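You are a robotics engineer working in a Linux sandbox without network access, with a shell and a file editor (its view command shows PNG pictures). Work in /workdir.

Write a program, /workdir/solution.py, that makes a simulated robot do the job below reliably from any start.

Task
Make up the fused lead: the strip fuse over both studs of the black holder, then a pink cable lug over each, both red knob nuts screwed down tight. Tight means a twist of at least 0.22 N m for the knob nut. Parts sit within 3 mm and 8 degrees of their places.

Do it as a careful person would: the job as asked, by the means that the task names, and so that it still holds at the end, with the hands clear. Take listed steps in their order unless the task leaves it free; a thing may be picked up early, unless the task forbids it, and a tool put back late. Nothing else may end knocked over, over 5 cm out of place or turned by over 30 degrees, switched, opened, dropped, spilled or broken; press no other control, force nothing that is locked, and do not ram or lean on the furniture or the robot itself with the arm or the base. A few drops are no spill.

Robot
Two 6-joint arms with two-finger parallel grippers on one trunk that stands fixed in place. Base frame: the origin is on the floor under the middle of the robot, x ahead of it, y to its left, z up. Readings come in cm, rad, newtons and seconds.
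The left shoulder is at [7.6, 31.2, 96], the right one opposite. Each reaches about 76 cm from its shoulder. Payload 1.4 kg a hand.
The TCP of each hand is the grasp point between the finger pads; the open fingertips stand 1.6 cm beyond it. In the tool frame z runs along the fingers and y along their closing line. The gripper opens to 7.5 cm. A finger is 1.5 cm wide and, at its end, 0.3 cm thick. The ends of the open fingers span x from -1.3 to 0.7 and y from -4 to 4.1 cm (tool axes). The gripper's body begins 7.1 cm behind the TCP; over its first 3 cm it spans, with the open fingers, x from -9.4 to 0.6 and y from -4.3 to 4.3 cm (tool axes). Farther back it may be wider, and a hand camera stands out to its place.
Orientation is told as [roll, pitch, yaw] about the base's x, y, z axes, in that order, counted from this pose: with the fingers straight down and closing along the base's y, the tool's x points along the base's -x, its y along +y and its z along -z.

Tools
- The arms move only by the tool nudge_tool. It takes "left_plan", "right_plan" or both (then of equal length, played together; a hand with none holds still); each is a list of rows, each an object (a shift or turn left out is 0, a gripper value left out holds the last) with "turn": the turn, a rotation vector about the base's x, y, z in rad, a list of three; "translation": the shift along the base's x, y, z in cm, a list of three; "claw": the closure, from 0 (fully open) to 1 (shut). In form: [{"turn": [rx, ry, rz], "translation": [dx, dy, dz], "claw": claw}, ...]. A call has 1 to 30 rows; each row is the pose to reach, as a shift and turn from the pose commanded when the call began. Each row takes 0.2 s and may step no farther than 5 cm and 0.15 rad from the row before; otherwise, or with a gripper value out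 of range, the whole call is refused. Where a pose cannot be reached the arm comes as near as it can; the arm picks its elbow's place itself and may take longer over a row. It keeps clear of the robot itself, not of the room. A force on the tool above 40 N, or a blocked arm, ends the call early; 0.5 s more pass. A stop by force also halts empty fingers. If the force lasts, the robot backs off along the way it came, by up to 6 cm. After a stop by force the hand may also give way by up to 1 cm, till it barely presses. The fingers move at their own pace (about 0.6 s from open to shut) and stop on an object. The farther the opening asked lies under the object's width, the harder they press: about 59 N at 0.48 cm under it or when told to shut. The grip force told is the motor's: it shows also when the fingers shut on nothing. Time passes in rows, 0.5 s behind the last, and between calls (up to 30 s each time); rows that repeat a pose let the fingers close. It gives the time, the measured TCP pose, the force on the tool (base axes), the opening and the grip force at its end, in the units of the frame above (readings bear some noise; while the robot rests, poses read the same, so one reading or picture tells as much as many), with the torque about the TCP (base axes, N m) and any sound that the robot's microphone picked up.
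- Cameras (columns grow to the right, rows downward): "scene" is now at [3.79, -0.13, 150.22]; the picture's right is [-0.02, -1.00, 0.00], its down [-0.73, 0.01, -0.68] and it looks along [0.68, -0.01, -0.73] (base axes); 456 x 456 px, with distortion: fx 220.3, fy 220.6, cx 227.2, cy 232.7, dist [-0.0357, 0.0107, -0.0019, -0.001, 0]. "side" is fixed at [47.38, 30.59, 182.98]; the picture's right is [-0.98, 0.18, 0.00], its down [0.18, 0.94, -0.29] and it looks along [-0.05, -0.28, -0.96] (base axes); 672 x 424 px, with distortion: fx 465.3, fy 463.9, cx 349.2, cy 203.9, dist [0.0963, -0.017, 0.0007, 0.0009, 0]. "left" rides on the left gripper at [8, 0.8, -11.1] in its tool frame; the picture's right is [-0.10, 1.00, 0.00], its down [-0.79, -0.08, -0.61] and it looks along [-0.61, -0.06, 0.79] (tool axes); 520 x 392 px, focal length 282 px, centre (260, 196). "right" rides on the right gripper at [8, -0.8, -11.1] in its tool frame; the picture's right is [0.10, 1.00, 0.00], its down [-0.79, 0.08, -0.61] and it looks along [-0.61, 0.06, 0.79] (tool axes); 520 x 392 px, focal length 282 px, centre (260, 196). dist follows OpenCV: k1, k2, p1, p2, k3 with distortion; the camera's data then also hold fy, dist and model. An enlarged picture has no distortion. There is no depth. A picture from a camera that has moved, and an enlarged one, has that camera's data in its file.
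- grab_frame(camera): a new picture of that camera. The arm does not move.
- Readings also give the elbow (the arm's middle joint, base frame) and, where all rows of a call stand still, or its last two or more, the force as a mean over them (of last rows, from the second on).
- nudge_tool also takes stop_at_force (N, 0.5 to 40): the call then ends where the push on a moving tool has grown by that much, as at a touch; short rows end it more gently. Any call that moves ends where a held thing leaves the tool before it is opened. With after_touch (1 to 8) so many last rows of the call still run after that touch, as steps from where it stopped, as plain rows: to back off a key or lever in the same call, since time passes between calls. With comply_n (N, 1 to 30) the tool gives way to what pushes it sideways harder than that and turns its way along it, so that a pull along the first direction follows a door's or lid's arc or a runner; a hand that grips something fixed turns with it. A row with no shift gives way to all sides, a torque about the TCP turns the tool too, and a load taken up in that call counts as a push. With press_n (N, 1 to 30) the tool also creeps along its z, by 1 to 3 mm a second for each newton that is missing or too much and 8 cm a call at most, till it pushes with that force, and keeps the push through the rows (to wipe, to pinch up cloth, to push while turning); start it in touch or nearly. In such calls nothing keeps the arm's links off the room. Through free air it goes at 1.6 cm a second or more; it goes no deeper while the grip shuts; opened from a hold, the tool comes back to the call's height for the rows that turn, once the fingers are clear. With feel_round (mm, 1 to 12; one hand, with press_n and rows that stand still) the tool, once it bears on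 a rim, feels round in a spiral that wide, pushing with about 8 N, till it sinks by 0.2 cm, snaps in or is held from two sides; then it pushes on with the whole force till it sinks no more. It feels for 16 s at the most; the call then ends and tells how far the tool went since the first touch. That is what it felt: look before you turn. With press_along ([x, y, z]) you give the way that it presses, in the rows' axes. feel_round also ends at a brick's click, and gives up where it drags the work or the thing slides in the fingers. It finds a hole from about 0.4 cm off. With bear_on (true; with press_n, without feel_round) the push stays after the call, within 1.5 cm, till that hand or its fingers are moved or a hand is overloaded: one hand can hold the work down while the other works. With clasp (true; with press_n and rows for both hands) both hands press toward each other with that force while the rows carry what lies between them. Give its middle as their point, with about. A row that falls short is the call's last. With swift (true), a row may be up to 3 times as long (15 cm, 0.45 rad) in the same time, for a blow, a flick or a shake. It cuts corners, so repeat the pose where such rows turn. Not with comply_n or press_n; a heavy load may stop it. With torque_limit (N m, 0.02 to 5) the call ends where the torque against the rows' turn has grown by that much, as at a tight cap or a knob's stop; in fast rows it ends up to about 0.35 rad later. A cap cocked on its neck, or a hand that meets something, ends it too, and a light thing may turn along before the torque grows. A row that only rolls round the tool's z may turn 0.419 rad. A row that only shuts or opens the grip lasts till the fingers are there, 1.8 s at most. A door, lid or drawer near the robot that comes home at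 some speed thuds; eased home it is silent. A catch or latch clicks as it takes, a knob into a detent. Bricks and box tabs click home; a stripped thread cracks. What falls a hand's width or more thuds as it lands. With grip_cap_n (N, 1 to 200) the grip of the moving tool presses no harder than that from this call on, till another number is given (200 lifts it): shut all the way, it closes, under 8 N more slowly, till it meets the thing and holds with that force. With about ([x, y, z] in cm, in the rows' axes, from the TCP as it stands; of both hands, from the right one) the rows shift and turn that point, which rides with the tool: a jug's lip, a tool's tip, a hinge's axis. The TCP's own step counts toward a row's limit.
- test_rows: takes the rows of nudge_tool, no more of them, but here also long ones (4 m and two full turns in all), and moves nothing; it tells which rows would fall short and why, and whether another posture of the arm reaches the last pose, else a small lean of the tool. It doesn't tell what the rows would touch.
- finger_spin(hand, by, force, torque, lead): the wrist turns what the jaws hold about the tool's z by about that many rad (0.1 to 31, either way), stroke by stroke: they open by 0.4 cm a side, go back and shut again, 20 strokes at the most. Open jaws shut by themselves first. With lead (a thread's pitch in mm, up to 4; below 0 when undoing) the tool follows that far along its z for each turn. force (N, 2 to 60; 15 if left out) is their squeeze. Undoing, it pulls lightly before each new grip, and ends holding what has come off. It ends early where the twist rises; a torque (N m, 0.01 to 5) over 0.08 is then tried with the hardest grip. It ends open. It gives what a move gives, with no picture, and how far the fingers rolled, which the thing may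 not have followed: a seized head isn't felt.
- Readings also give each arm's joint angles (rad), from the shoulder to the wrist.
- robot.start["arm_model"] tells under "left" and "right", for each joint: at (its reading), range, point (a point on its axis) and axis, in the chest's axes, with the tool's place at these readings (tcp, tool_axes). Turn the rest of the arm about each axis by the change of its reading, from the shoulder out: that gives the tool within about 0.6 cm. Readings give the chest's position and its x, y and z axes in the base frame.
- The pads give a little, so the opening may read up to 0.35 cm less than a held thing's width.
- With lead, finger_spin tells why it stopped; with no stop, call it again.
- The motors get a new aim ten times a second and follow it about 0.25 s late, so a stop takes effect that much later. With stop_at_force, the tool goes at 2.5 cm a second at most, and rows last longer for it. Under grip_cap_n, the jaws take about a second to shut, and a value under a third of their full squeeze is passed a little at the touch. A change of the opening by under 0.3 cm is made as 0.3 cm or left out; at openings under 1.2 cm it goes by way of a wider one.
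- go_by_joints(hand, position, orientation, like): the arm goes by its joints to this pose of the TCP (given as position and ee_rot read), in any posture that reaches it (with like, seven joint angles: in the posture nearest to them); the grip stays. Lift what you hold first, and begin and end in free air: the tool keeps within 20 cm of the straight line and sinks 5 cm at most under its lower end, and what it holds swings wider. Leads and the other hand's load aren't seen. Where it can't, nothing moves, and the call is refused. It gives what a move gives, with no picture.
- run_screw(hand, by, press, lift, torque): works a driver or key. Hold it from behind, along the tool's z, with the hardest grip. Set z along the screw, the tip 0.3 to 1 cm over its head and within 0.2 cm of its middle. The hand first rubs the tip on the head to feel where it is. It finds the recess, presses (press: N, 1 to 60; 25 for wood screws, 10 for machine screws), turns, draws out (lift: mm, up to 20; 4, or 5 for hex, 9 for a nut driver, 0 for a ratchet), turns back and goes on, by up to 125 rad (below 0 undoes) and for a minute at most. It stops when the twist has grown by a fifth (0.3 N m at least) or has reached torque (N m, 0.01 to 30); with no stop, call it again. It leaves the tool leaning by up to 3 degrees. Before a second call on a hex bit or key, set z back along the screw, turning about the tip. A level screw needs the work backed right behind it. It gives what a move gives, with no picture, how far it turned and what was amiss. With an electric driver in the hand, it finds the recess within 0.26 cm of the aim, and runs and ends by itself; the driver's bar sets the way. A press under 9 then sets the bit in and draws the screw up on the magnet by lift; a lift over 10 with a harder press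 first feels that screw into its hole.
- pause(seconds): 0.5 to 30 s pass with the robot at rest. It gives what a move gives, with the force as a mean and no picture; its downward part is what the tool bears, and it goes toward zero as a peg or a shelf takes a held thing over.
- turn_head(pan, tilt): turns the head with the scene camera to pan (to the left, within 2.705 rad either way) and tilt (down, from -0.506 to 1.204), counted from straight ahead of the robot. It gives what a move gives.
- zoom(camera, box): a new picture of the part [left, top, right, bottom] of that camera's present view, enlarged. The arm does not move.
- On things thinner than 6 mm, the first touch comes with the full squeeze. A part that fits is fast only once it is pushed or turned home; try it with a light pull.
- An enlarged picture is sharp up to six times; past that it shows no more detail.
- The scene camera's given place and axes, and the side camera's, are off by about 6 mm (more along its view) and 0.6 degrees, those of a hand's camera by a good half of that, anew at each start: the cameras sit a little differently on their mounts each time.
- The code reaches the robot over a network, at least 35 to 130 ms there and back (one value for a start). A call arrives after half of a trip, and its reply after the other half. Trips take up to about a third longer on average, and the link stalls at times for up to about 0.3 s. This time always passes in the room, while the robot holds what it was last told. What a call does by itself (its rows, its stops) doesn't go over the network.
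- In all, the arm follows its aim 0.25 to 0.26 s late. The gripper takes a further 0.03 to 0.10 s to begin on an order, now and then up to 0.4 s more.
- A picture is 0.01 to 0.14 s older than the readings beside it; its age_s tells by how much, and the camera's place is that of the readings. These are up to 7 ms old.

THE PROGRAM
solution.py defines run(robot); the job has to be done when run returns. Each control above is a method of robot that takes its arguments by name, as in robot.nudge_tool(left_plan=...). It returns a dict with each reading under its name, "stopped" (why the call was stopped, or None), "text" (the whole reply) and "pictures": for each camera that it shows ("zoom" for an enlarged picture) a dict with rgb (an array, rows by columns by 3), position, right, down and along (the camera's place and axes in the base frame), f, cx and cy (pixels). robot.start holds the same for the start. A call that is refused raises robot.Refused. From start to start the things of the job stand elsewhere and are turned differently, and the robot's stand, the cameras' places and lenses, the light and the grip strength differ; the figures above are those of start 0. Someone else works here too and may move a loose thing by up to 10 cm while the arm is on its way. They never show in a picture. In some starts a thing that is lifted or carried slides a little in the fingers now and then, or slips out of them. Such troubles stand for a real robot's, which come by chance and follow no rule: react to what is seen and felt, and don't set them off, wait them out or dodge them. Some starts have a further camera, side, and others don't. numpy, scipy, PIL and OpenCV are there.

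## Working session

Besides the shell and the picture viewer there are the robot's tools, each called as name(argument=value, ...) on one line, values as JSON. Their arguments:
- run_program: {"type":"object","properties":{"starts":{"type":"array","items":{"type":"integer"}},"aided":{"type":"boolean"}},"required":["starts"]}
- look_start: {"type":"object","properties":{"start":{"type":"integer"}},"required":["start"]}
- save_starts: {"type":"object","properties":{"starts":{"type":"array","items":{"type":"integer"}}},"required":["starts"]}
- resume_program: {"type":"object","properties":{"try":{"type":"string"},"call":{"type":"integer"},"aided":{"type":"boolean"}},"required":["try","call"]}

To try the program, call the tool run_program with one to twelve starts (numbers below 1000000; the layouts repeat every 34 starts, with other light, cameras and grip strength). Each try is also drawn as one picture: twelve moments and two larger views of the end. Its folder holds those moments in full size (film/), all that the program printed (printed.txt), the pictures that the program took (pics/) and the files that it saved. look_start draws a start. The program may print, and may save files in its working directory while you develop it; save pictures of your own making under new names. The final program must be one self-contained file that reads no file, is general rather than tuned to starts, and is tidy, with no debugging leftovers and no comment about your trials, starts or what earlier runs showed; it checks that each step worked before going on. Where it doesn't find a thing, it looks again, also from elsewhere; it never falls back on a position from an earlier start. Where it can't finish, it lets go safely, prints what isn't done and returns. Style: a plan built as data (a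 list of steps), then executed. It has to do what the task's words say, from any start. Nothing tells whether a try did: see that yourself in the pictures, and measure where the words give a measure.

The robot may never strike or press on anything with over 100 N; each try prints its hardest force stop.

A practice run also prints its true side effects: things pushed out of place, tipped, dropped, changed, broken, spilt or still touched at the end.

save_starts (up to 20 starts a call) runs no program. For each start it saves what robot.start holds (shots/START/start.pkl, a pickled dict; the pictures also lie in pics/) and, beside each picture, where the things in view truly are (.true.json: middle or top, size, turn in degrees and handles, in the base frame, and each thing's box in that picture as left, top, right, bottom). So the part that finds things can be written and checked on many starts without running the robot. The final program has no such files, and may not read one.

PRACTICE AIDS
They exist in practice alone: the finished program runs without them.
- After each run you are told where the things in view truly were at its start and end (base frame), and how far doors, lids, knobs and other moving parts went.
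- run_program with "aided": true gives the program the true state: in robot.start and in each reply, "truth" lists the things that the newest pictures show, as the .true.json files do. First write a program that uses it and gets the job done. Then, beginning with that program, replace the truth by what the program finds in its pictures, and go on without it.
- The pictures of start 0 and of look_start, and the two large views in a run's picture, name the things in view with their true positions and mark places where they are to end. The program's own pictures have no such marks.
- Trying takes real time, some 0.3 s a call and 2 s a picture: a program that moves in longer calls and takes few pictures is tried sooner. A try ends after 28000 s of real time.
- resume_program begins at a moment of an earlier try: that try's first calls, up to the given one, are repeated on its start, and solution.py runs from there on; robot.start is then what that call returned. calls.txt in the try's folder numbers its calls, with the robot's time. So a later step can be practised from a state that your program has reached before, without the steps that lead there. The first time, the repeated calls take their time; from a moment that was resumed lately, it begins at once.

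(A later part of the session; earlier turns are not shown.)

run_program(starts=[588,613,614,617,619,622,624,626,629,634,637,644])

```text
start 588: the program ran to its end; ended at 1876 s after 830 calls; force stops 0; side effects: none; picture: runs/056_start588/film.png
truly, at the start (base frame, cm): strip fuse middle [39.5, -22.0, 80.9], turned -90.0 degrees; crimped ring lug middle [27.7, -4.4, 80.1], turned -2.0 degrees; crimped ring lug middle [42.9, 10.0, 80.0], turned 113.0 degrees; knob nut middle [17.5, -10.8, 79.3], turned 95.0 degrees; knob nut middle [29.7, 11.9, 80.6], turned 153.0 degrees; short power cable middle [32.7, -10.8, 79.9]; short power cable middle [38.5, 20.1, 79.9]; strip fuse holder middle [37.5, -3.0, 81.3], turned -90.0 degrees; fused lead pallet middle [32.0, -3.0, 79.1], turned -90.0 degrees; screwdriver bit middle [54.5, 32.9, 80.2], turned to -0.0 degrees (shut 0.0, open 360.0); torque ring middle [55.0, 28.8, 80.2], turned to -0.0 degrees (shut -60.0, open 60.0); power board middle [59.9, 52.5, 82.0], turned -87.0 degrees; aluminium chassis plate middle [62.0, 50.5, 82.7], turned -87.0 degrees; screwdriver cord middle [63.6, -21.8, 78.5]; air screwdriver bit middle [60.5, 30.1, 78.8], turned to -0.0 degrees (shut 0.0, open 360.0); screwdriver trigger middle [58.1, 23.7, 80.2], turned to -0.0 degrees (shut 0.0, open 6.0)
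truly, at the end (base frame, cm): strip fuse middle [37.5, -3.0, 82.2], turned -92.0 degrees; crimped ring lug middle [37.6, 1.8, 82.5], turned 90.0 degrees; crimped ring lug middle [37.6, -7.8, 82.5], turned -88.0 degrees; knob nut middle [37.5, -6.1, 83.4], turned 58.0 degrees; knob nut middle [37.5, 0.0, 83.4], turned -77.0 degrees
truly, parts that move: screwdriver bit turns from 0 (shut) to 360 (open) degrees: -0 at the start, -0 to -0 on the way, -0 at the end; torque ring turns from -60 (shut) to 60 (open) degrees: -0 at the start, -0 to -0 on the way, -0 at the end; air screwdriver bit turns from 0 (shut) to 360 (open) degrees: -0 at the start, -0 to -0 on the way, -0 at the end; screwdriver trigger turns from 0 (shut) to 6 (open) degrees: -0 at the start, -0 to -0 on the way, -0 at the end; direction switch slides from 0 (shut) to 9 (open) mm: 0 at the start, 0 to 0 on the way, 0 at the end
Trying to start a nut on the right stud: the left hand does not hold the nut.
Trying to start a nut on the right stud: the fingers do not go round the nut.
Trying to start a nut on the right stud: the fingers do not go round the nut.
Trying to set the left lug straight: the left arm was stopped: stopped in row 1 (left hand): the held thing left the tool; the commanded pose is now the measured one.
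Trying to set the left lug straight: the right arm was stopped: stopped in row 2 (right hand): the held thing left the tool; the commanded pose is now the measured one.
The fused lead is made up.

start 613: the program ran to its end; ended at 1691 s after 824 calls; force stops 0; side effects: none; picture: runs/056_start613/film.png
truly, at the start (base frame, cm): strip fuse middle [44.5, -27.0, 80.9], turned -90.0 degrees; crimped ring lug middle [39.4, 12.6, 80.0], turned 71.0 degrees; crimped ring lug middle [47.2, 6.0, 80.0], turned -128.0 degrees; knob nut middle [22.6, -8.5, 79.3], turned 94.0 degrees; knob nut middle [51.5, 18.9, 79.3], turned -93.0 degrees; fused lead pallet middle [37.0, -8.0, 79.1], turned -90.0 degrees; short power cable middle [38.1, 1.2, 79.9]; strip fuse holder middle [42.5, -8.0, 81.3], turned -90.0 degrees; short power cable middle [43.1, 23.0, 79.8]; screwdriver bit middle [59.5, 27.9, 80.2], turned to -0.0 degrees (shut 0.0, open 360.0); power board middle [64.9, 47.5, 82.0], turned -87.0 degrees; torque ring middle [60.0, 23.8, 80.2], turned to -0.0 degrees (shut -60.0, open 60.0)
truly, at the end (base frame, cm): strip fuse middle [42.5, -7.9, 82.2], turned -90.0 degrees; crimped ring lug middle [42.6, -3.3, 82.5], turned 87.0 degrees; crimped ring lug middle [42.6, -12.8, 82.5], turned -89.0 degrees; knob nut middle [42.5, -4.9, 83.4], turned -63.0 degrees; knob nut middle [42.5, -11.0, 83.4], turned 148.0 degrees
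truly, parts that move: screwdriver bit turns from 0 (shut) to 360 (open) degrees: -0 at the start, -0 to -0 on the way, 0 at the end; torque ring turns from -60 (shut) to 60 (open) degrees: -0 at the start, -0 to -0 on the way, -0 at the end; direction switch slides from 0 (shut) to 9 (open) mm: 0 at the start, 0 to 0 on the way, 0 at the end; screwdriver trigger turns from 0 (shut) to 6 (open) degrees: -0 at the start, -0 to -0 on the way, -0 at the end; air screwdriver bit turns from 0 (shut) to 360 (open) degrees: -0 at the start, -0 to -0 on the way, -0 at the end; air screwdriver lever turns from 0 (shut) to 6 (open) degrees: -0 at the start, -0 to -0 on the way, -0 at the end
The fused lead is made up.

start 614: the program ran to its end; ended at 1603 s after 767 calls; force stops 0; side effects: none; picture: runs/056_start614/film.png
truly, at the start (base frame, cm): strip fuse middle [54.5, -22.0, 80.9], turned -90.0 degrees; crimped ring lug middle [39.4, 15.1, 80.0], turned 35.0 degrees; crimped ring lug middle [38.7, -12.2, 80.2], turned 144.0 degrees; knob nut middle [49.9, 11.4, 80.6], turned 149.0 degrees; knob nut middle [61.5, -11.5, 79.3], turned -91.0 degrees; short power cable middle [29.8, -5.8, 79.2]; short power cable middle [48.5, 21.4, 79.9]; fused lead pallet middle [47.0, -3.0, 79.1], turned -90.0 degrees; strip fuse holder middle [52.5, -3.0, 81.3], turned -90.0 degrees
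truly, at the end (base frame, cm): strip fuse middle [52.5, -2.9, 82.2], turned -89.0 degrees; crimped ring lug middle [52.5, -7.7, 82.5], turned -91.0 degrees; crimped ring lug middle [52.5, 1.7, 82.5], turned 92.0 degrees; knob nut middle [52.5, 0.1, 83.4], turned -151.0 degrees; knob nut middle [52.5, -6.0, 83.4], turned 147.0 degrees
truly, parts that move: torque ring turns from -60 (shut) to 60 (open) degrees: -0 at the start, -0 to -0 on the way, -0 at the end; screwdriver trigger turns from 0 (shut) to 6 (open) degrees: -0 at the start, -0 to -0 on the way, -0 at the end; screwdriver bit turns from 0 (shut) to 360 (open) degrees: -0 at the start, -0 to -0 on the way, -0 at the end; air screwdriver bit turns from 0 (shut) to 360 (open) degrees: -0 at the start, -0 to -0 on the way, -0 at the end; direction switch slides from 0 (shut) to 9 (open) mm: 0 at the start, 0 to 0 on the way, 0 at the end
The fused lead is made up.

start 617: the program ran to its end; ended at 1414 s after 665 calls; force stops 0; side effects: none; picture: runs/056_start617/film.png
truly, at the start (base frame, cm): strip fuse middle [44.5, -27.0, 80.9], turned -90.0 degrees; crimped ring lug middle [22.9, -13.7, 79.6], turned -65.0 degrees; crimped ring lug middle [35.1, -7.3, 80.0], turned 89.0 degrees; knob nut middle [38.0, 11.1, 80.6], turned 46.0 degrees; knob nut middle [30.7, -0.1, 80.6], turned -122.0 degrees; short power cable middle [27.7, -23.7, 79.8]; short power cable middle [35.2, 3.7, 79.9]; fused lead pallet middle [37.0, -8.0, 79.1], turned -90.0 degrees; strip fuse holder middle [42.5, -8.0, 81.3], turned -90.0 degrees; electric screwdriver middle [61.5, 13.8, 80.2], turned -83.0 degrees; torque ring middle [60.0, 23.8, 80.2], turned to -0.0 degrees (shut -60.0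, open 60.0); screwdriver trigger middle [63.1, 18.7, 80.2], turned to -0.0 degrees (shut 0.0, open 6.0); screwdriver bit middle [59.5, 27.9, 80.2], turned to -0.0 degrees (shut 0.0, open 360.0)
truly, at the end (base frame, cm): strip fuse middle [42.5, -8.0, 82.2], turned -91.0 degrees; crimped ring lug middle [42.5, -12.7, 82.5], turned -90.0 degrees; crimped ring lug middle [42.5, -3.3, 82.5], turned 91.0 degrees; knob nut middle [42.5, -11.0, 83.4], turned -32.0 degrees; knob nut middle [42.5, -4.9, 83.4], turned 88.0 degrees
truly, parts that move: torque ring turns from -60 (shut) to 60 (open) degrees: -0 at the start, -0 to -0 on the way, -0 at the end; screwdriver trigger turns from 0 (shut) to 6 (open) degrees: -0 at the start, -0 to -0 on the way, -0 at the end; screwdriver bit turns from 0 (shut) to 360 (open) degrees: -0 at the start, -0 to -0 on the way, -0 at the end; air screwdriver bit turns from 0 (shut) to 360 (open) degrees: -0 at the start, -0 to -0 on the way, -0 at the end; direction switch slides from 0 (shut) to 9 (open) mm: 0 at the start, 0 to 0 on the way, 0 at the end
The fused lead is made up.

start 619: the program ran to its end; ended at 1338 s after 645 calls; force stops 0; side effects: none; picture: runs/056_start619/film.png
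truly, at the start (base frame, cm): strip fuse middle [54.5, -32.0, 80.9], turned -90.0 degrees; crimped ring lug middle [36.7, -1.8, 80.0], turned 10.0 degrees; crimped ring lug middle [41.6, -25.9, 80.0], turned -40.0 degrees; knob nut middle [42.2, -9.5, 80.6], turned -130.0 degrees; knob nut middle [40.0, 3.5, 80.6], turned -8.0 degrees; short power cable middle [50.0, -33.0, 79.9]; short power cable middle [47.5, 0.1, 79.9]; screwdriver bit middle [69.5, 22.9, 80.2], turned to -0.0 degrees (shut 0.0, open 360.0)
truly, at the end (base frame, cm): strip fuse middle [52.5, -13.1, 82.2], turned -92.0 degrees; crimped ring lug middle [52.5, -17.8, 82.5], turned -92.0 degrees; crimped ring lug middle [52.6, -8.3, 82.5], turned 90.0 degrees; knob nut middle [52.5, -10.0, 83.4], turned -139.0 degrees; knob nut middle [52.5, -16.1, 83.4], turned -20.0 degrees
truly, parts that move: screwdriver bit turns from 0 (shut) to 360 (open) degrees: -0 at the start, -0 to -0 on the way, 0 at the end; direction switch slides from 0 (shut) to 9 (open) mm: 0 at the start, 0 to 0 on the way, 0 at the end; torque ring turns from -60 (shut) to 60 (open) degrees: -0 at the start, -0 to -0 on the way, -0 at the end; screwdriver trigger turns from 0 (shut) to 6 (open) degrees: -0 at the start, -0 to -0 on the way, -0 at the end; air screwdriver bit turns from 0 (shut) to 360 (open) degrees: -0 at the start, -0 to -0 on the way, -0 at the end
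Trying to start a nut on the left stud: the nut is no longer where it was.
The fused lead is made up.

start 622: the program ran to its end; ended at 1609 s after 751 calls; force stops 0; side effects: none; picture: runs/056_start622/film.png
truly, at the start (base frame, cm): strip fuse middle [39.5, -22.0, 80.9], turned -90.0 degrees; crimped ring lug middle [27.7, -4.4, 80.1], turned -2.0 degrees; crimped ring lug middle [42.9, 10.0, 80.0], turned 113.0 degrees; knob nut middle [17.5, -10.8, 79.3], turned 95.0 degrees; knob nut middle [29.7, 11.9, 80.6], turned 153.0 degrees; fused lead pallet middle [32.0, -3.0, 79.1], turned -90.0 degrees; strip fuse holder middle [37.5, -3.0, 81.3], turned -90.0 degrees; short power cable middle [38.5, 20.1, 79.9]; short power cable middle [32.7, -10.8, 79.9]; direction switch middle [56.1, 19.1, 82.6], slid to 0.0 (shut 0.0, open 0.9); electric screwdriver middle [56.5, 18.8, 80.2], turned -83.0 degrees; screwdriver cord middle [63.6, -21.8, 78.5]; torque ring middle [55.0, 28.8, 80.2], turned to -0.0 degrees (shut -60.0, open 60.0); screwdriver bit middle [54.5, 32.9, 80.2], turned to -0.0 degrees (shut 0.0, open 360.0)
truly, at the end (base frame, cm): strip fuse middle [37.4, -3.0, 82.2], turned -90.0 degrees; crimped ring lug middle [37.5, 1.8, 82.5], turned 89.0 degrees; crimped ring lug middle [37.5, -7.8, 82.5], turned -92.0 degrees; knob nut middle [37.5, -6.0, 83.4], turned 160.0 degrees; knob nut middle [37.5, 0.1, 83.4], turned -161.0 degrees
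truly, parts that move: direction switch slides from 0 (shut) to 9 (open) mm: 0 at the start, 0 to 0 on the way, 0 at the end; torque ring turns from -60 (shut) to 60 (open) degrees: -0 at the start, -0 to -0 on the way, -0 at the end; screwdriver bit turns from 0 (shut) to 360 (open) degrees: -0 at the start, -0 to -0 on the way, -0 at the end; air screwdriver bit turns from 0 (shut) to 360 (open) degrees: -0 at the start, -0 to -0 on the way, -0 at the end
Trying to start a nut on the right stud: the nut is not on its stud.
Trying to set the left lug straight: the left arm was stopped: stopped in row 4 (left hand): the held thing left the tool; the commanded pose is now the measured one.
The fused lead is made up.

start 624: the program ran to its end; ended at 408 s after 315 calls; force stops 0; side effects: none; picture: runs/056_start624/film.png
truly, at the start (base frame, cm): strip fuse middle [39.5, -27.0, 80.9], turned -90.0 degrees; crimped ring lug middle [25.7, 0.4, 80.7], turned -11.0 degrees; crimped ring lug middle [33.3, -30.0, 80.0], turned -39.0 degrees; knob nut middle [41.3, 14.0, 80.6], turned 93.0 degrees; knob nut middle [30.4, -8.1, 80.6], turned -71.0 degrees; short power cable middle [36.3, 1.3, 80.5]; fused lead pallet middle [32.0, -8.0, 79.1], turned -90.0 degrees; strip fuse holder middle [37.5, -8.0, 81.3], turned -90.0 degrees; short power cable middle [41.9, -36.9, 79.9]; direction switch middle [56.1, 14.1, 82.6], slid to 0.0 (shut 0.0, open 0.9); electric screwdriver middle [56.5, 13.8, 80.2], turned -83.0 degrees; torque ring middle [55.0, 23.8, 80.2], turned to -0.0 degrees (shut -60.0, open 60.0); screwdriver trigger middle [58.1, 18.7, 80.2], turned to -0.0 degrees (shut 0.0, open 6.0); screwdriver cord middle [63.6, -26.8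, 78.5]; screwdriver bit middle [54.5, 27.9, 80.2], turned to -0.0 degrees (shut 0.0, open 360.0)
truly, at the end (base frame, cm): strip fuse middle [37.4, -8.0, 82.2], turned -90.0 degrees; crimped ring lug middle [35.7, -11.3, 82.6], turned -172.0 degrees; crimped ring lug middle [39.0, -3.8, 82.4], turned 41.0 degrees; knob nut middle [41.3, 14.0, 80.6], turned 93.0 degrees; knob nut middle [30.4, -8.1, 80.6], turned -71.0 degrees
truly, parts that move: direction switch slides from 0 (shut) to 9 (open) mm: 0 at the start, 0 to 0 on the way, 0 at the end; torque ring turns from -60 (shut) to 60 (open) degrees: -0 at the start, -0 to -0 on the way, -0 at the end; screwdriver trigger turns from 0 (shut) to 6 (open) degrees: -0 at the start, -0 to -0 on the way, -0 at the end; screwdriver bit turns from 0 (shut) to 360 (open) degrees: -0 at the start, -0 to -0 on the way, -0 at the end; air screwdriver bit turns from 0 (shut) to 360 (open) degrees: -0 at the start, -0 to -0 on the way, -0 at the end
Trying to put a lug over the right stud: the right arm was stopped: stopped in row 8 (right hand): the held thing left the tool; the commanded pose is now the measured one.
Trying to start a nut on the left stud: a part has left its seat.
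Trying to start a nut on the left stud: a part has left its seat.
Trying to start a nut on the left stud: a part has left its seat.
Trying to start a nut on the left stud: a part has left its seat.
Trying to start a nut on the left stud: a part has left its seat.
Trying to start a nut on the left stud: a part has left its seat.
Not done: start a nut on the left stud; start a nut on the right stud; run the left nut down; set the left lug straight; run the right nut down; set the right lug straight; tighten the left nut; tighten the right nut; check the lead with the hands clear.

start 626: the program ran to its end; ended at 1371 s after 622 calls; force stops 0; side effects: none; picture: runs/056_start626/film.png
truly, at the start (base frame, cm): strip fuse middle [39.5, -22.0, 80.9], turned -90.0 degrees; crimped ring lug middle [47.9, 22.7, 78.7], turned -90.0 degrees; crimped ring lug middle [20.4, -6.2, 80.0], turned 92.0 degrees; knob nut middle [30.7, -17.3, 80.6], turned -20.0 degrees; knob nut middle [29.5, 16.1, 80.6], turned -106.0 degrees; short power cable middle [19.9, 4.8, 79.9]; strip fuse holder middle [37.5, -3.0, 81.3], turned -90.0 degrees; fused lead pallet middle [32.0, -3.0, 79.1], turned -90.0 degrees; short power cable middle [48.0, 11.7, 78.5]; direction switch middle [56.1, 19.1, 82.6], slid to 0.0 (shut 0.0, open 0.9); electric screwdriver middle [56.5, 18.8, 80.2], turned -83.0 degrees; torque ring middle [55.0, 28.8, 80.2], turned to -0.0 degrees (shut -60.0, open 60.0); screwdriver trigger middle [58.1, 23.7, 80.2], turned to -0.0 degrees (shut 0.0, open 6.0); screwdriver cord middle [63.6, -21.8, 78.5]; screwdriver bit middle [54.5, 32.9, 80.2], turned to -0.0 degrees (shut 0.0, open 360.0)
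truly, at the end (base frame, cm): strip fuse middle [37.5, -3.0, 82.2], turned -92.0 degrees; crimped ring lug middle [37.5, -7.7, 82.5], turned -91.0 degrees; crimped ring lug middle [37.6, 1.7, 82.5], turned 88.0 degrees; knob nut middle [37.5, 0.1, 83.4], turned -1.0 degrees; knob nut middle [37.5, -6.0, 83.4], turned 56.0 degrees
truly, parts that move: direction switch slides from 0 (shut) to 9 (open) mm: 0 at the start, 0 to 0 on the way, 0 at the end; torque ring turns from -60 (shut) to 60 (open) degrees: -0 at the start, -0 to -0 on the way, -0 at the end; screwdriver trigger turns from 0 (shut) to 6 (open) degrees: -0 at the start, -0 to -0 on the way, -0 at the end; screwdriver bit turns from 0 (shut) to 360 (open) degrees: -0 at the start, -0 to -0 on the way, -0 at the end; air screwdriver bit turns from 0 (shut) to 360 (open) degrees: -0 at the start, -0 to -0 on the way, -0 at the end
The fused lead is made up.

start 629: the program ran to its end; ended at 1360 s after 622 calls; force stops 0; side effects: none; picture: runs/056_start629/film.png
truly, at the start (base frame, cm): strip fuse middle [49.5, -22.0, 80.9], turned -90.0 degrees; crimped ring lug middle [40.1, -15.3, 80.0], turned -148.0 degrees; crimped ring lug middle [31.8, -8.8, 80.5], turned 137.0 degrees; knob nut middle [42.1, 21.3, 80.6], turned 58.0 degrees; knob nut middle [51.9, 15.6, 80.6], turned 139.0 degrees; short power cable middle [30.8, -21.2, 79.9]; short power cable middle [24.0, -1.4, 78.1]; fused lead pallet middle [42.0, -3.0, 79.1], turned -90.0 degrees; strip fuse holder middle [47.5, -3.0, 81.3], turned -90.0 degrees; screwdriver bit middle [64.5, 32.9, 80.2], turned to -0.0 degrees (shut 0.0, open 360.0)
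truly, at the end (base frame, cm): strip fuse middle [47.6, -2.9, 82.2], turned -89.0 degrees; crimped ring lug middle [47.5, -7.8, 82.5], turned -91.0 degrees; crimped ring lug middle [47.5, 1.9, 82.5], turned 90.0 degrees; knob nut middle [47.5, 0.1, 83.4], turned 88.0 degrees; knob nut middle [47.5, -6.0, 83.4], turned 157.0 degrees
truly, parts that move: screwdriver bit turns from 0 (shut) to 360 (open) degrees: -0 at the start, -0 to -0 on the way, -0 at the end; direction switch slides from 0 (shut) to 9 (open) mm: 0 at the start, 0 to 0 on the way, 0 at the end; torque ring turns from -60 (shut) to 60 (open) degrees: -0 at the start, -0 to -0 on the way, -0 at the end; screwdriver trigger turns from 0 (shut) to 6 (open) degrees: -0 at the start, -0 to -0 on the way, -0 at the end; air screwdriver bit turns from 0 (shut) to 360 (open) degrees: -0 at the start, -0 to -0 on the way, -0 at the end
Trying to tighten the left nut: the fingers do not go round the knob.
The fused lead is made up.

start 634: the program ran to its end; ended at 1401 s after 639 calls; force stops 0; side effects: none; picture: runs/056_start634/film.png
truly, at the start (base frame, cm): strip fuse middle [49.5, -17.0, 80.9], turned -90.0 degrees; crimped ring lug middle [54.4, 20.8, 80.1], turned -77.0 degrees; crimped ring lug middle [33.8, 12.7, 80.0], turned 84.0 degrees; knob nut middle [53.1, 31.0, 80.6], turned -122.0 degrees; knob nut middle [37.1, 23.7, 80.6], turned 123.0 degrees; short power cable middle [35.1, 23.7, 79.9]; fused lead pallet middle [42.0, 2.0, 79.1], turned -90.0 degrees; strip fuse holder middle [47.5, 2.0, 81.3], turned -90.0 degrees; short power cable middle [56.8, 10.1, 79.0]; direction switch middle [66.1, 24.1, 82.6], slid to 0.0 (shut 0.0, open 0.9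); electric screwdriver middle [66.5, 23.8, 80.2], turned -83.0 degrees; torque ring middle [65.0, 33.8, 80.2], turned to -0.0 degrees (shut -60.0, open 60.0); screwdriver bit middle [64.5, 37.9, 80.2], turned to -0.0 degrees (shut 0.0, open 360.0); screwdriver trigger middle [68.1, 28.7, 80.2], turned to -0.0 degrees (shut 0.0, open 6.0)
truly, at the end (base frame, cm): strip fuse middle [47.5, 2.0, 82.2], turned -89.0 degrees; crimped ring lug middle [47.5, -2.8, 82.5], turned -89.0 degrees; crimped ring lug middle [47.6, 6.7, 82.5], turned 87.0 degrees; knob nut middle [47.5, -1.1, 83.4], turned -93.0 degrees; knob nut middle [47.5, 5.0, 83.4], turned 161.0 degrees
truly, parts that move: direction switch slides from 0 (shut) to 9 (open) mm: 0 at the start, 0 to 0 on the way, 0 at the end; torque ring turns from -60 (shut) to 60 (open) degrees: -0 at the start, -0 to -0 on the way, -0 at the end; screwdriver bit turns from 0 (shut) to 360 (open) degrees: -0 at the start, -0 to -0 on the way, -0 at the end; screwdriver trigger turns from 0 (shut) to 6 (open) degrees: -0 at the start, -0 to -0 on the way, -0 at the end; air screwdriver bit turns from 0 (shut) to 360 (open) degrees: -0 at the start, -0 to -0 on the way, -0 at the end
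The fused lead is made up.

start 637: the program ran to its end; ended at 1501 s after 712 calls; force stops 0; side effects: none; picture: runs/056_start637/film.png
truly, at the start (base frame, cm): strip fuse middle [44.5, -27.0, 80.9], turned -90.0 degrees; crimped ring lug middle [37.7, 11.5, 80.0], turned 83.0 degrees; crimped ring lug middle [29.2, 5.7, 80.0], turned -91.0 degrees; knob nut middle [31.9, -14.9, 80.6], turned -176.0 degrees; knob nut middle [51.8, -9.4, 79.2], turned 82.0 degrees; short power cable middle [29.0, -5.4, 79.9]; fused lead pallet middle [37.0, -8.0, 79.1], turned -90.0 degrees; strip fuse holder middle [42.5, -8.0, 81.3], turned -90.0 degrees; short power cable middle [39.0, 22.4, 79.8]; direction switch middle [61.1, 14.1, 82.6], slid to 0.0 (shut 0.0, open 0.9); electric screwdriver middle [61.5, 13.8, 80.2], turned -83.0 degrees; torque ring middle [60.0, 23.8, 80.2], turned to -0.0 degrees (shut -60.0, open 60.0); screwdriver trigger middle [63.1, 18.7, 80.2], turned to -0.0 degrees (shut 0.0, open 6.0)
truly, at the end (base frame, cm): strip fuse middle [42.4, -8.0, 82.2], turned -91.0 degrees; crimped ring lug middle [42.5, -12.7, 82.5], turned -87.0 degrees; crimped ring lug middle [42.7, -3.2, 82.5], turned 87.0 degrees; knob nut middle [42.5, -4.9, 83.4], turned 151.0 degrees; knob nut middle [42.5, -11.0, 83.4], turned 31.0 degrees
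truly, parts that move: direction switch slides from 0 (shut) to 9 (open) mm: 0 at the start, 0 to 0 on the way, 0 at the end; torque ring turns from -60 (shut) to 60 (open) degrees: -0 at the start, -0 to -0 on the way, -0 at the end; screwdriver trigger turns from 0 (shut) to 6 (open) degrees: -0 at the start, -0 to -0 on the way, -0 at the end; screwdriver bit turns from 0 (shut) to 360 (open) degrees: -0 at the start, -0 to -0 on the way, 0 at the end; air screwdriver bit turns from 0 (shut) to 360 (open) degrees: -0 at the start, -0 to -0 on the way, -0 at the end
The fused lead is made up.

start 644: the program ran to its end; ended at 1473 s after 696 calls; force stops 0; side effects: none; picture: runs/056_start644/film.png
truly, at the start (base frame, cm): strip fuse middle [44.5, -22.0, 80.9], turned -90.0 degrees; crimped ring lug middle [41.2, 12.1, 80.0], turned 37.0 degrees; crimped ring lug middle [30.8, -8.4, 80.0], turned 78.0 degrees; knob nut middle [49.5, 28.4, 79.2], turned 8.0 degrees; knob nut middle [40.2, 31.9, 79.2], turned -111.0 degrees; short power cable middle [33.1, 2.3, 79.9]; fused lead pallet middle [37.0, -3.0, 79.1], turned -90.0 degrees; strip fuse holder middle [42.5, -3.0, 81.3], turned -90.0 degrees; short power cable middle [50.0, 18.8, 79.8]; screwdriver bit middle [59.5, 32.9, 80.2], turned to -0.0 degrees (shut 0.0, open 360.0)
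truly, at the end (base frame, cm): strip fuse middle [42.5, -3.0, 82.2], turned -89.0 degrees; crimped ring lug middle [42.4, -7.8, 82.5], turned -91.0 degrees; crimped ring lug middle [42.4, 1.8, 82.5], turned 92.0 degrees; knob nut middle [42.5, 0.0, 83.4], turned -95.0 degrees; knob nut middle [42.5, -6.1, 83.4], turned 41.0 degrees
truly, parts that move: screwdriver bit turns from 0 (shut) to 360 (open) degrees: -0 at the start, -0 to -0 on the way, -0 at the end; direction switch slides from 0 (shut) to 9 (open) mm: 0 at the start, 0 to 0 on the way, 0 at the end; torque ring turns from -60 (shut) to 60 (open) degrees: -0 at the start, -0 to -0 on the way, -0 at the end; screwdriver trigger turns from 0 (shut) to 6 (open) degrees: -0 at the start, -0 to -0 on the way, -0 at the end; air screwdriver bit turns from 0 (shut) to 360 (open) degrees: -0 at the start, -0 to -0 on the way, -0 at the end
The fused lead is made up.
```

```bash
cd /workdir && ls && ls -d tries/*056* 2>/dev/null | head -20; wc -l src/*.py solution.py
```

```text
bak
dev
ends_042.png
m409.png
m409b.png
m443.png
m486.png
m486b.png
m486c.png
m543.png
m588.png
m588b.png
m_u3.png
mk.sh
pics
runs
shots
solution.py
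src
start0
    15 src/00_head.py
    82 src/10_geometry.py
   106 src/20_shapes.py
    98 src/25_parts.py
   150 src/30_vision.py
   186 src/32_finding.py
    73 src/34_ground.py
    87 src/36_kinds.py
   323 src/40_arm.py
   194 src/50_planning.py
   277 src/60_scene.py
   176 src/70_handling.py
   173 src/75_screwing.py
   245 src/80_job.py
  2185 solution.py
  4370 total
```

```bash
cd /workdir; cat src/60_scene.py; cat runs/056_start624/printed.txt
```

```text
# ---------------------------------------------------------------- what is where

TRUSTED = 0.68      # of a part that is found without a hint
RECOGNISED = 0.5    # of a part that is found where it was expected
LUG_LEVEL = PAD_TOP + FUSE_TAB
SEAT_LEVELS = {FUSES: PAD_TOP, LUGS: LUG_LEVEL, NUTS: STUD_TOP - 0.3}
LUG_TIPS = ((8, 0.1), (8, 0.6), (18, 0.3), (18, 0.8), (20, 1.4), (28, 2.0))    # degrees, and the ring's lift
TIGHT_LEVEL = 2.8    # of the underside of a nut that is down


class Scene:
    """The holder, the parts that sit on it, and the loose ones."""

    def __init__(self, robot):
        self.link = Link(robot)
        self.head = Head(self.link)
        self.arms = [Arm(self.link, hand) for hand in ("left", "right")]
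        self.holder = self.ground = None
        self.seated = {}    # (kind, side) -> Part
        self.loose = []

    def seat(self, kind, side, yaw=0.0):
        outward = side * math.pi / 2 if kind is LUGS else 0.0
        return self.holder @ pose(rot((outward + yaw) * Z), (0, side * STUD_Y, SEAT_LEVELS[kind]))

    def yaw_of(self, lug, side):
        """How far a lug is turned from pointing along the holder."""
        return wrap(heading(lug[:3, 0]) - heading(self.seat(LUGS, side)[:3, 0]))

    def stud(self, side):
        return apply(self.holder, side * STUD_Y * Y)

    def free_sides(self, kind):
        return [side for side in kind.sides if (kind, side) not in self.seated]

    def seated_parts(self, kind):
        return [part for part in self.seated.values() if part.kind is kind]

    def at_stud(self, part, side):
        """Whether a part shows about where it would on its stud; one picture tells little of its height."""
        level = PALLET_TOP + SEAT_LEVELS[part.kind] + part.kind.core[2]
        out = (along_sight(part.eye, part.core, level) - self.stud(side)) * (1, 1, 0)
        if part.kind is LUGS:
            return abs(norm(out) - LUG_CORE[0]) < 0.9 and abs(wrap(heading(out) - heading(part.pose[:3, 0]), math.pi)) < 0.45
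        return norm(out) < 1.3

    def off_seat(self, part, side):
        """The way from the stud to the part's hole, for the worse of two, and how high the part is over its seat."""
        seat = self.seat(part.kind, side)
        holes = apply(part.pose, [STUD_Y * Y, -STUD_Y * Y] if part.kind is FUSES else [np.zeros(3)])
        studs = apply(self.holder, [STUD_Y * Y, -STUD_Y * Y] if part.kind is FUSES else [side * STUD_Y * Y])
        misses = [min(((hole - stud) * (1, 1, 0) for stud in studs), key=norm) for hole in holes]
        return max(misses, key=norm), float(holes[:, 2].max() - seat[2, 3])

    def obstacles(self, loose=(), without=None):
        fixed = self.ground.with_parts([part for part in self.seated.values() if part is not without])
        farthest = max([apply(inv(self.holder), part.core)[0] for part in self.loose], default=0.0)
        for start, top in ((max(BENCH_TOOLS, farthest + 3), 3.6), (max(BENCH_TOOLS + 9, farthest + 7), 12.0)):
            fixed.add(apply(self.holder, at_height(rectangle(start, 60, -70, 70), top)))
        return Obstacles(fixed, loose)

    def park(self, but=None):
        for arm in self.arms:
            if arm is not but:
                arm.park()

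    def overview(self):
        self.park()
        return [self.head.look((38, y, PALLET_TOP), 29) for y in (25, -27)]

    def locate_holder(self):
        for tilt in (1.05, 0.8, 1.2):
            self.head.aim(tilt)
            for guess in holder_guesses(self.overview()):
                fit = fit_shape(HOLDER, guess, [self.head.look(guess[:3, 3], 11)], 0.6, (1, 1, 0.01, 0.001, 0.001, 0.1))
                if fit.match > 0.33:
                    self.holder = pose(rot(heading(fit.pose[:3, 0]) * Z), (*fit.pose[:2, 3], PALLET_TOP))
                    self.ground = fixture(self.holder)
                    return
        raise Trouble("the holder is not to be seen")

    def calibrate(self, arm):
        """Finds how the hand's camera sits by its picture of the fingers, then the hand's pose by the holder."""
        tries = []
        for place in ((-11, 12 * arm.side, 10), (-12, 22 * arm.side, 10), (-13, 0, 10)):
            arm.travel(vantage(arm, apply(self.holder, place), 0.0, 46), gap=5, rest=4)
            view = arm.look(apply(arm.tool, Z), 3.5)
            view.cover = []
            fit = fit_shape(fingers_shape(arm.gap), arm.tool, [view], 0.6, (0.3, 0.3, 0.3, 0.005, 0.005, 0.005))
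            tries.append((fit.match, inv(fit.pose) @ view.camera))
            if fit.match > 0.45:
                break
        arm.mount = max(tries, key=lambda found: found[0])[1]
        for pitch, place in ((-0.15, (-3, 2 * arm.side, 11)), (0, (-2, 0, 14))):
            arm.travel(vantage(arm, apply(self.holder, place), pitch, 46), gap=FULL_GAP, rest=4)
            fit = find_holder(HOLDER, arm.look(), self.holder, 3.6)
            if fit.match > 0.3:
                return arm.correct(self.holder @ inv(fit.pose) @ arm.tool)
        raise Trouble(f"the {arm.hand} camera does not show the holder")

    def register(self, arm, carried=None, doubt=0.3):
        """Corrects the hand's pose by a picture of the holder, and returns that picture."""
        view = arm.look(apply(self.holder, (0, 0, 2)), 9)
        fingers, shape = fingers_shape(arm.gap), FUSED_HOLDER if self.seated_parts(FUSES) else HOLDER
        view.cover = [(part.kind.shape, part.pose) for part in self.seated.values() if part.kind is not FUSES]
        view.cover += [(fingers, arm.tool)] + ([(carried[0].shape, arm.tool @ carried[1])] if carried else [])
        fit = find_holder(shape, view, self.holder, doubt)
        if fit.match < 0.48:
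            other = find_holder(shape, view, self.holder, 3.0)
            fit = other if other.match > fit.match + 0.02 else fit
        if fit.match < 0.25 or fit.shown < 15:
            raise Trouble(f"the {arm.hand} camera does not show the holder")
        correction = self.holder @ inv(fit.pose)
        arm.correct(correction @ arm.tool)
        view.camera = correction @ view.camera
        view.cover = [(fingers, arm.tool)]
        return view

    def close_up(self, kind, look, point, guesses=(), doubt=2.0):
        """The part of this kind that is nearest to a point, by an enlarged picture."""
        view = look(point, kind.radius + doubt)
        expected, parts = view.project(point), []
        for pixel in sorted(spots(kind, view, view.scale(point)), key=lambda spot: norm(spot - expected))[:2] + [expected]:
            parts.append(identify(kind, view, pixel, self.ground, guesses))
            if parts[-1].trust > TRUSTED:
                break
        return max(parts, key=lambda part: part.trust)

    def collect(self, kind, views, look, scale, known=()):
        """The parts of a kind that these pictures show besides the known ones, each checked in a close-up."""
        if len(known) >= len(kind.sides):
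            return []
        guesses = [self.seated[kind, side].pose if (kind, side) in self.seated else self.seat(kind, side)
                   for side in kind.sides]
        rough = [identify(kind, view, pixel, self.ground, guesses, 2)
                 for view in views for pixel in spots(kind, view, scale)
                 if within(view.on_level(pixel, PALLET_TOP + 1), self.holder, WORK_AREA)]
        parts = list(known)
        for guess in sorted(rough, key=lambda part: -part.trust):
            if guess.trust > RECOGNISED and len(parts) < len(kind.sides) and is_new(guess, parts):
                part = self.close_up(kind, look, guess.core, guesses)
                if part.trust > TRUSTED and is_new(part, parts, 2.5 if known else 1.2):
                    parts.append(part)
        return parts[len(known):]

    def search(self, kind):
        """Looks with the hands' cameras till they show a loose part that the scene camera does not."""
        known = [part for part in self.loose if part.kind is kind] + self.seated_parts(kind)
        for (x, y), arm in itertools.product(((25, 2), (25, 24), (38, 10), (36, 38)), self.arms):
            place = np.array([x, y * arm.side, 97.0])
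            way = rot(heading(place - BASES[arm.hand]) * Z) @ rot(0.3 * Y) @ DOWN
            arm.travel(pose(way, place), gap=FULL_GAP, rest=3)
            view = arm.look()
            found = self.off_studs(self.collect(kind, [view], arm.look, view.f / 30, known))
            arm.park()
            if found:
                self.loose += found
                return

    def survey(self):
        """Finds the loose parts afresh; raises Trouble if one of them has come off its seat."""
        views, before = self.overview(), set(self.seated)
        for side in LUGS.sides:
            if (LUGS, side) in self.seated:
                self.look_at_stud(side)
        self.loose = [] if self.seated_parts(LUGS) else self.loose_fuse_or_lugs(FUSES, views)
        self.loose += self.loose_fuse_or_lugs(LUGS, views)
        self.loose += self.off_studs(self.collect(NUTS, views, self.head.look, 7, self.seated_parts(NUTS)))
        dark = from_above(views, DARK, PALLET_TOP + CABLE_RADIUS)
        for part in self.loose + self.seated_parts(LUGS):
            if part.kind is LUGS:
                part.cable = trace_cable(part.pose, dark, self.ground)
        if before - set(self.seated):
            raise Trouble("a part has left its seat")

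    def loose_fuse_or_lugs(self, kind, views):
        """The loose parts of a kind; if there are too many, the seated one that shows least has left its seat."""
        sides = [side for side in kind.sides if (kind, side) in self.seated]
        parts = self.collect(kind, views, self.head.look, 7)
        loose = self.off_studs(parts)
        sides.sort(key=lambda side: any(self.at_stud(part, side) for part in parts) + self.seated[kind, side].trust)
        for side in sides[:max(0, len(loose) + len(sides) - len(kind.sides))]:
            del self.seated[kind, side]
        return loose

    def off_studs(self, parts):
        """The parts that are not the seated ones seen once more."""
        return [part for part in parts
                if not any(kind is part.kind and (self.at_stud(part, side) or same_sleeve(part, seated))
                           for (kind, side), seated in self.seated.items())]

    def look_at_stud(self, side):
        """Notes by the scene camera whether a nut is on a stud, and whether and how the lug lies on it."""
        middle = self.stud(side) + 3.5 * Z
        view = self.head.look(middle, 7)
        starts = [(0, shift(-drop * Z) @ self.seat(NUTS, side, yaw * DEG)) for drop in (0, 0.4, 0.8) for yaw in (0, 30)]
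        nut = best_fit(NUTS, Patch(view, middle, 3), starts, (0.01, 0.1, 0.4, 0.01, 0.01, 0.2), 0.15)
        if nut.trust < RECOGNISED:
            self.seated.pop((NUTS, side), None)
            with suppress(Trouble):
                self.judge_seat(view, LUGS, side, self.seated.pop((LUGS, side)).pose, TRUSTED, 0.28, 1.55)
            return
        self.seated[NUTS, side] = nut
        view.cover += [(NUT, part.pose) for part in self.seated_parts(NUTS)]
        patch, play = Patch(view, middle, 5.5), max(0.0, self.nut_height(side))
        poses = [shift((0.12 + 0.6 * play) * Z) @ self.seat(LUGS, side, yaw) @ turn(0.2 * play * Y)
                 for yaw in np.arange(-150, 151, 4) * DEG]
        start = max(poses, key=lambda T: patch.overlap(LUGS, T))
        self.seated[LUGS, side] = best_fit(LUGS, patch, [(0, start)], (0.02, 0.02, 0.02, 0.01, 0.01, 0.2), 0.15)

    def nut_height(self, side):
        return float(self.seated[NUTS, side].pose[2, 3] - PALLET_TOP - TIGHT_LEVEL)

    def swing(self, side):
        """Looks how far the lug under a nut is turned from pointing along the holder."""
        self.park()
        self.look_at_stud(side)
        if (NUTS, side) not in self.seated:
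            raise Trouble("the nut is not on its stud")
        return self.yaw_of(self.seated[LUGS, side].pose, side)

    def seat_like(self, kind, side, last_seen):
        return self.seat(kind, side, self.yaw_of(last_seen, side) if kind is LUGS else 0.0)

    def check_seat(self, arm, kind, side, last_seen, trust=RECOGNISED):
        """Looks with a hand's camera whether the fuse or a lug is over its studs."""
        view = self.register(arm, (kind, inv(arm.tool) @ self.seat_like(kind, side, last_seen)))
        self.judge_seat(view, kind, side, last_seen, trust, 0.7, 1.2 if kind is LUGS else 0.7)

    def judge_seat(self, view, kind, side, last_seen, trust, most_aside, most_above):
        """Notes the fuse or a lug as seated if a picture shows its holes round the studs."""
        seat = self.seat_like(kind, side, last_seen)
        guesses = [seat]
        patch, play = Patch(view, apply(seat, kind.core), kind.radius + 1.2), (0.2, 0.2, 0.4, 0.1, 0.1, 0.2)
        if kind is LUGS:    # the cable's weight tips it up
            guesses = [seat @ pose(rot(yaw * DEG * Z) @ rot(pitch * DEG * Y) @ rot(roll * DEG * X), lift * Z)
                       for yaw, (pitch, lift), roll in itertools.product(range(-24, 25, 8), LUG_TIPS, (-18, 0, 18))]
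        starts = [(0, T) for T in sorted(guesses, key=lambda T: -patch.overlap(kind, T))[:6]]
        part = best_fit(kind, patch, starts, play)
        if kind is LUGS:    # the fuse's tab can pass for a ring that lies beside the stud
            beside = [(-0.05, turn(yaw * DEG * Z, part.core) @ part.pose @ shift(along * X))
                      for yaw, along in itertools.product((0, 15, -15), (0, 1.2, -1.2))]
            part = max(part, best_fit(kind, patch, beside, play), key=lambda found: found.trust)
        miss, above = self.off_seat(part, side)
        if part.trust < trust or norm(miss) > most_aside or above > most_above or tilt_of(part.pose) > 0.6:
            raise Trouble(f"the {kind.name} is not on its seat")
        part.place(shift(-miss) @ part.pose)
        self.seated[kind, side] = part

    def inspect(self, part, side):
        """Looks closely at a part that may be on its seat; a fuse takes the nearer hand's camera."""
        if part.kind is LUGS:
            self.seated[LUGS, side] = part
            return self.look_at_stud(side)
        arm = min(self.arms, key=lambda arm: norm(self.stud(side) - BASES[arm.hand]))
        arm.travel(vantage(arm, self.stud(side) + 8.5 * Z, -0.1, 48), gap=5.5, rest=3)
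        self.register(arm, doubt=1.2)
        self.check_seat(arm, part.kind, side, part.pose, TRUSTED)


def vantage(arm, point, pitch, reach):
    """A tool pose from which the hand's camera looks out over a point; it stays within a reach of the arm's base."""
    out = (point - BASES[arm.hand]) * (1, 1, 0)
    return pose(rot(heading(out) * Z) @ rot(pitch * Y) @ DOWN, point - unit(out) * max(0.0, norm(out) - reach))


def same_sleeve(part, lug):
    """Whether a part is only a false reading of a lug's sleeve, as occurs where a knob hides the ring."""
    along, across, _ = apply(inv(lug.pose), along_sight(part.eye, part.core, lug.core[2])) - LUG_CORE
    doubtful = part.pose[:3, 0] @ lug.pose[:3, 0] < 0 or part.trust < lug.trust + 0.15
    return lug.kind is LUGS and abs(along) < 2.0 and abs(across) < SLEEVE_RADIUS and doubtful


def is_new(part, parts, distance=1.2):
    return all(norm((part.core - other.core)[:2]) > distance for other in parts)


Trying to put a lug over the right stud: the right arm was stopped: stopped in row 8 (right hand): the held thing left the tool; the commanded pose is now the measured one.
Trying to start a nut on the left stud: a part has left its seat.
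Trying to start a nut on the left stud: a part has left its seat.
Trying to start a nut on the left stud: a part has left its seat.
Trying to start a nut on the left stud: a part has left its seat.
Trying to start a nut on the left stud: a part has left its seat.
Trying to start a nut on the left stud: a part has left its seat.
Not done: start a nut on the left stud; start a nut on the right stud; run the left nut down; set the left lug straight; run the right nut down; set the right lug straight; tighten the left nut; tighten the right nut; check the lead with the hands clear.
```

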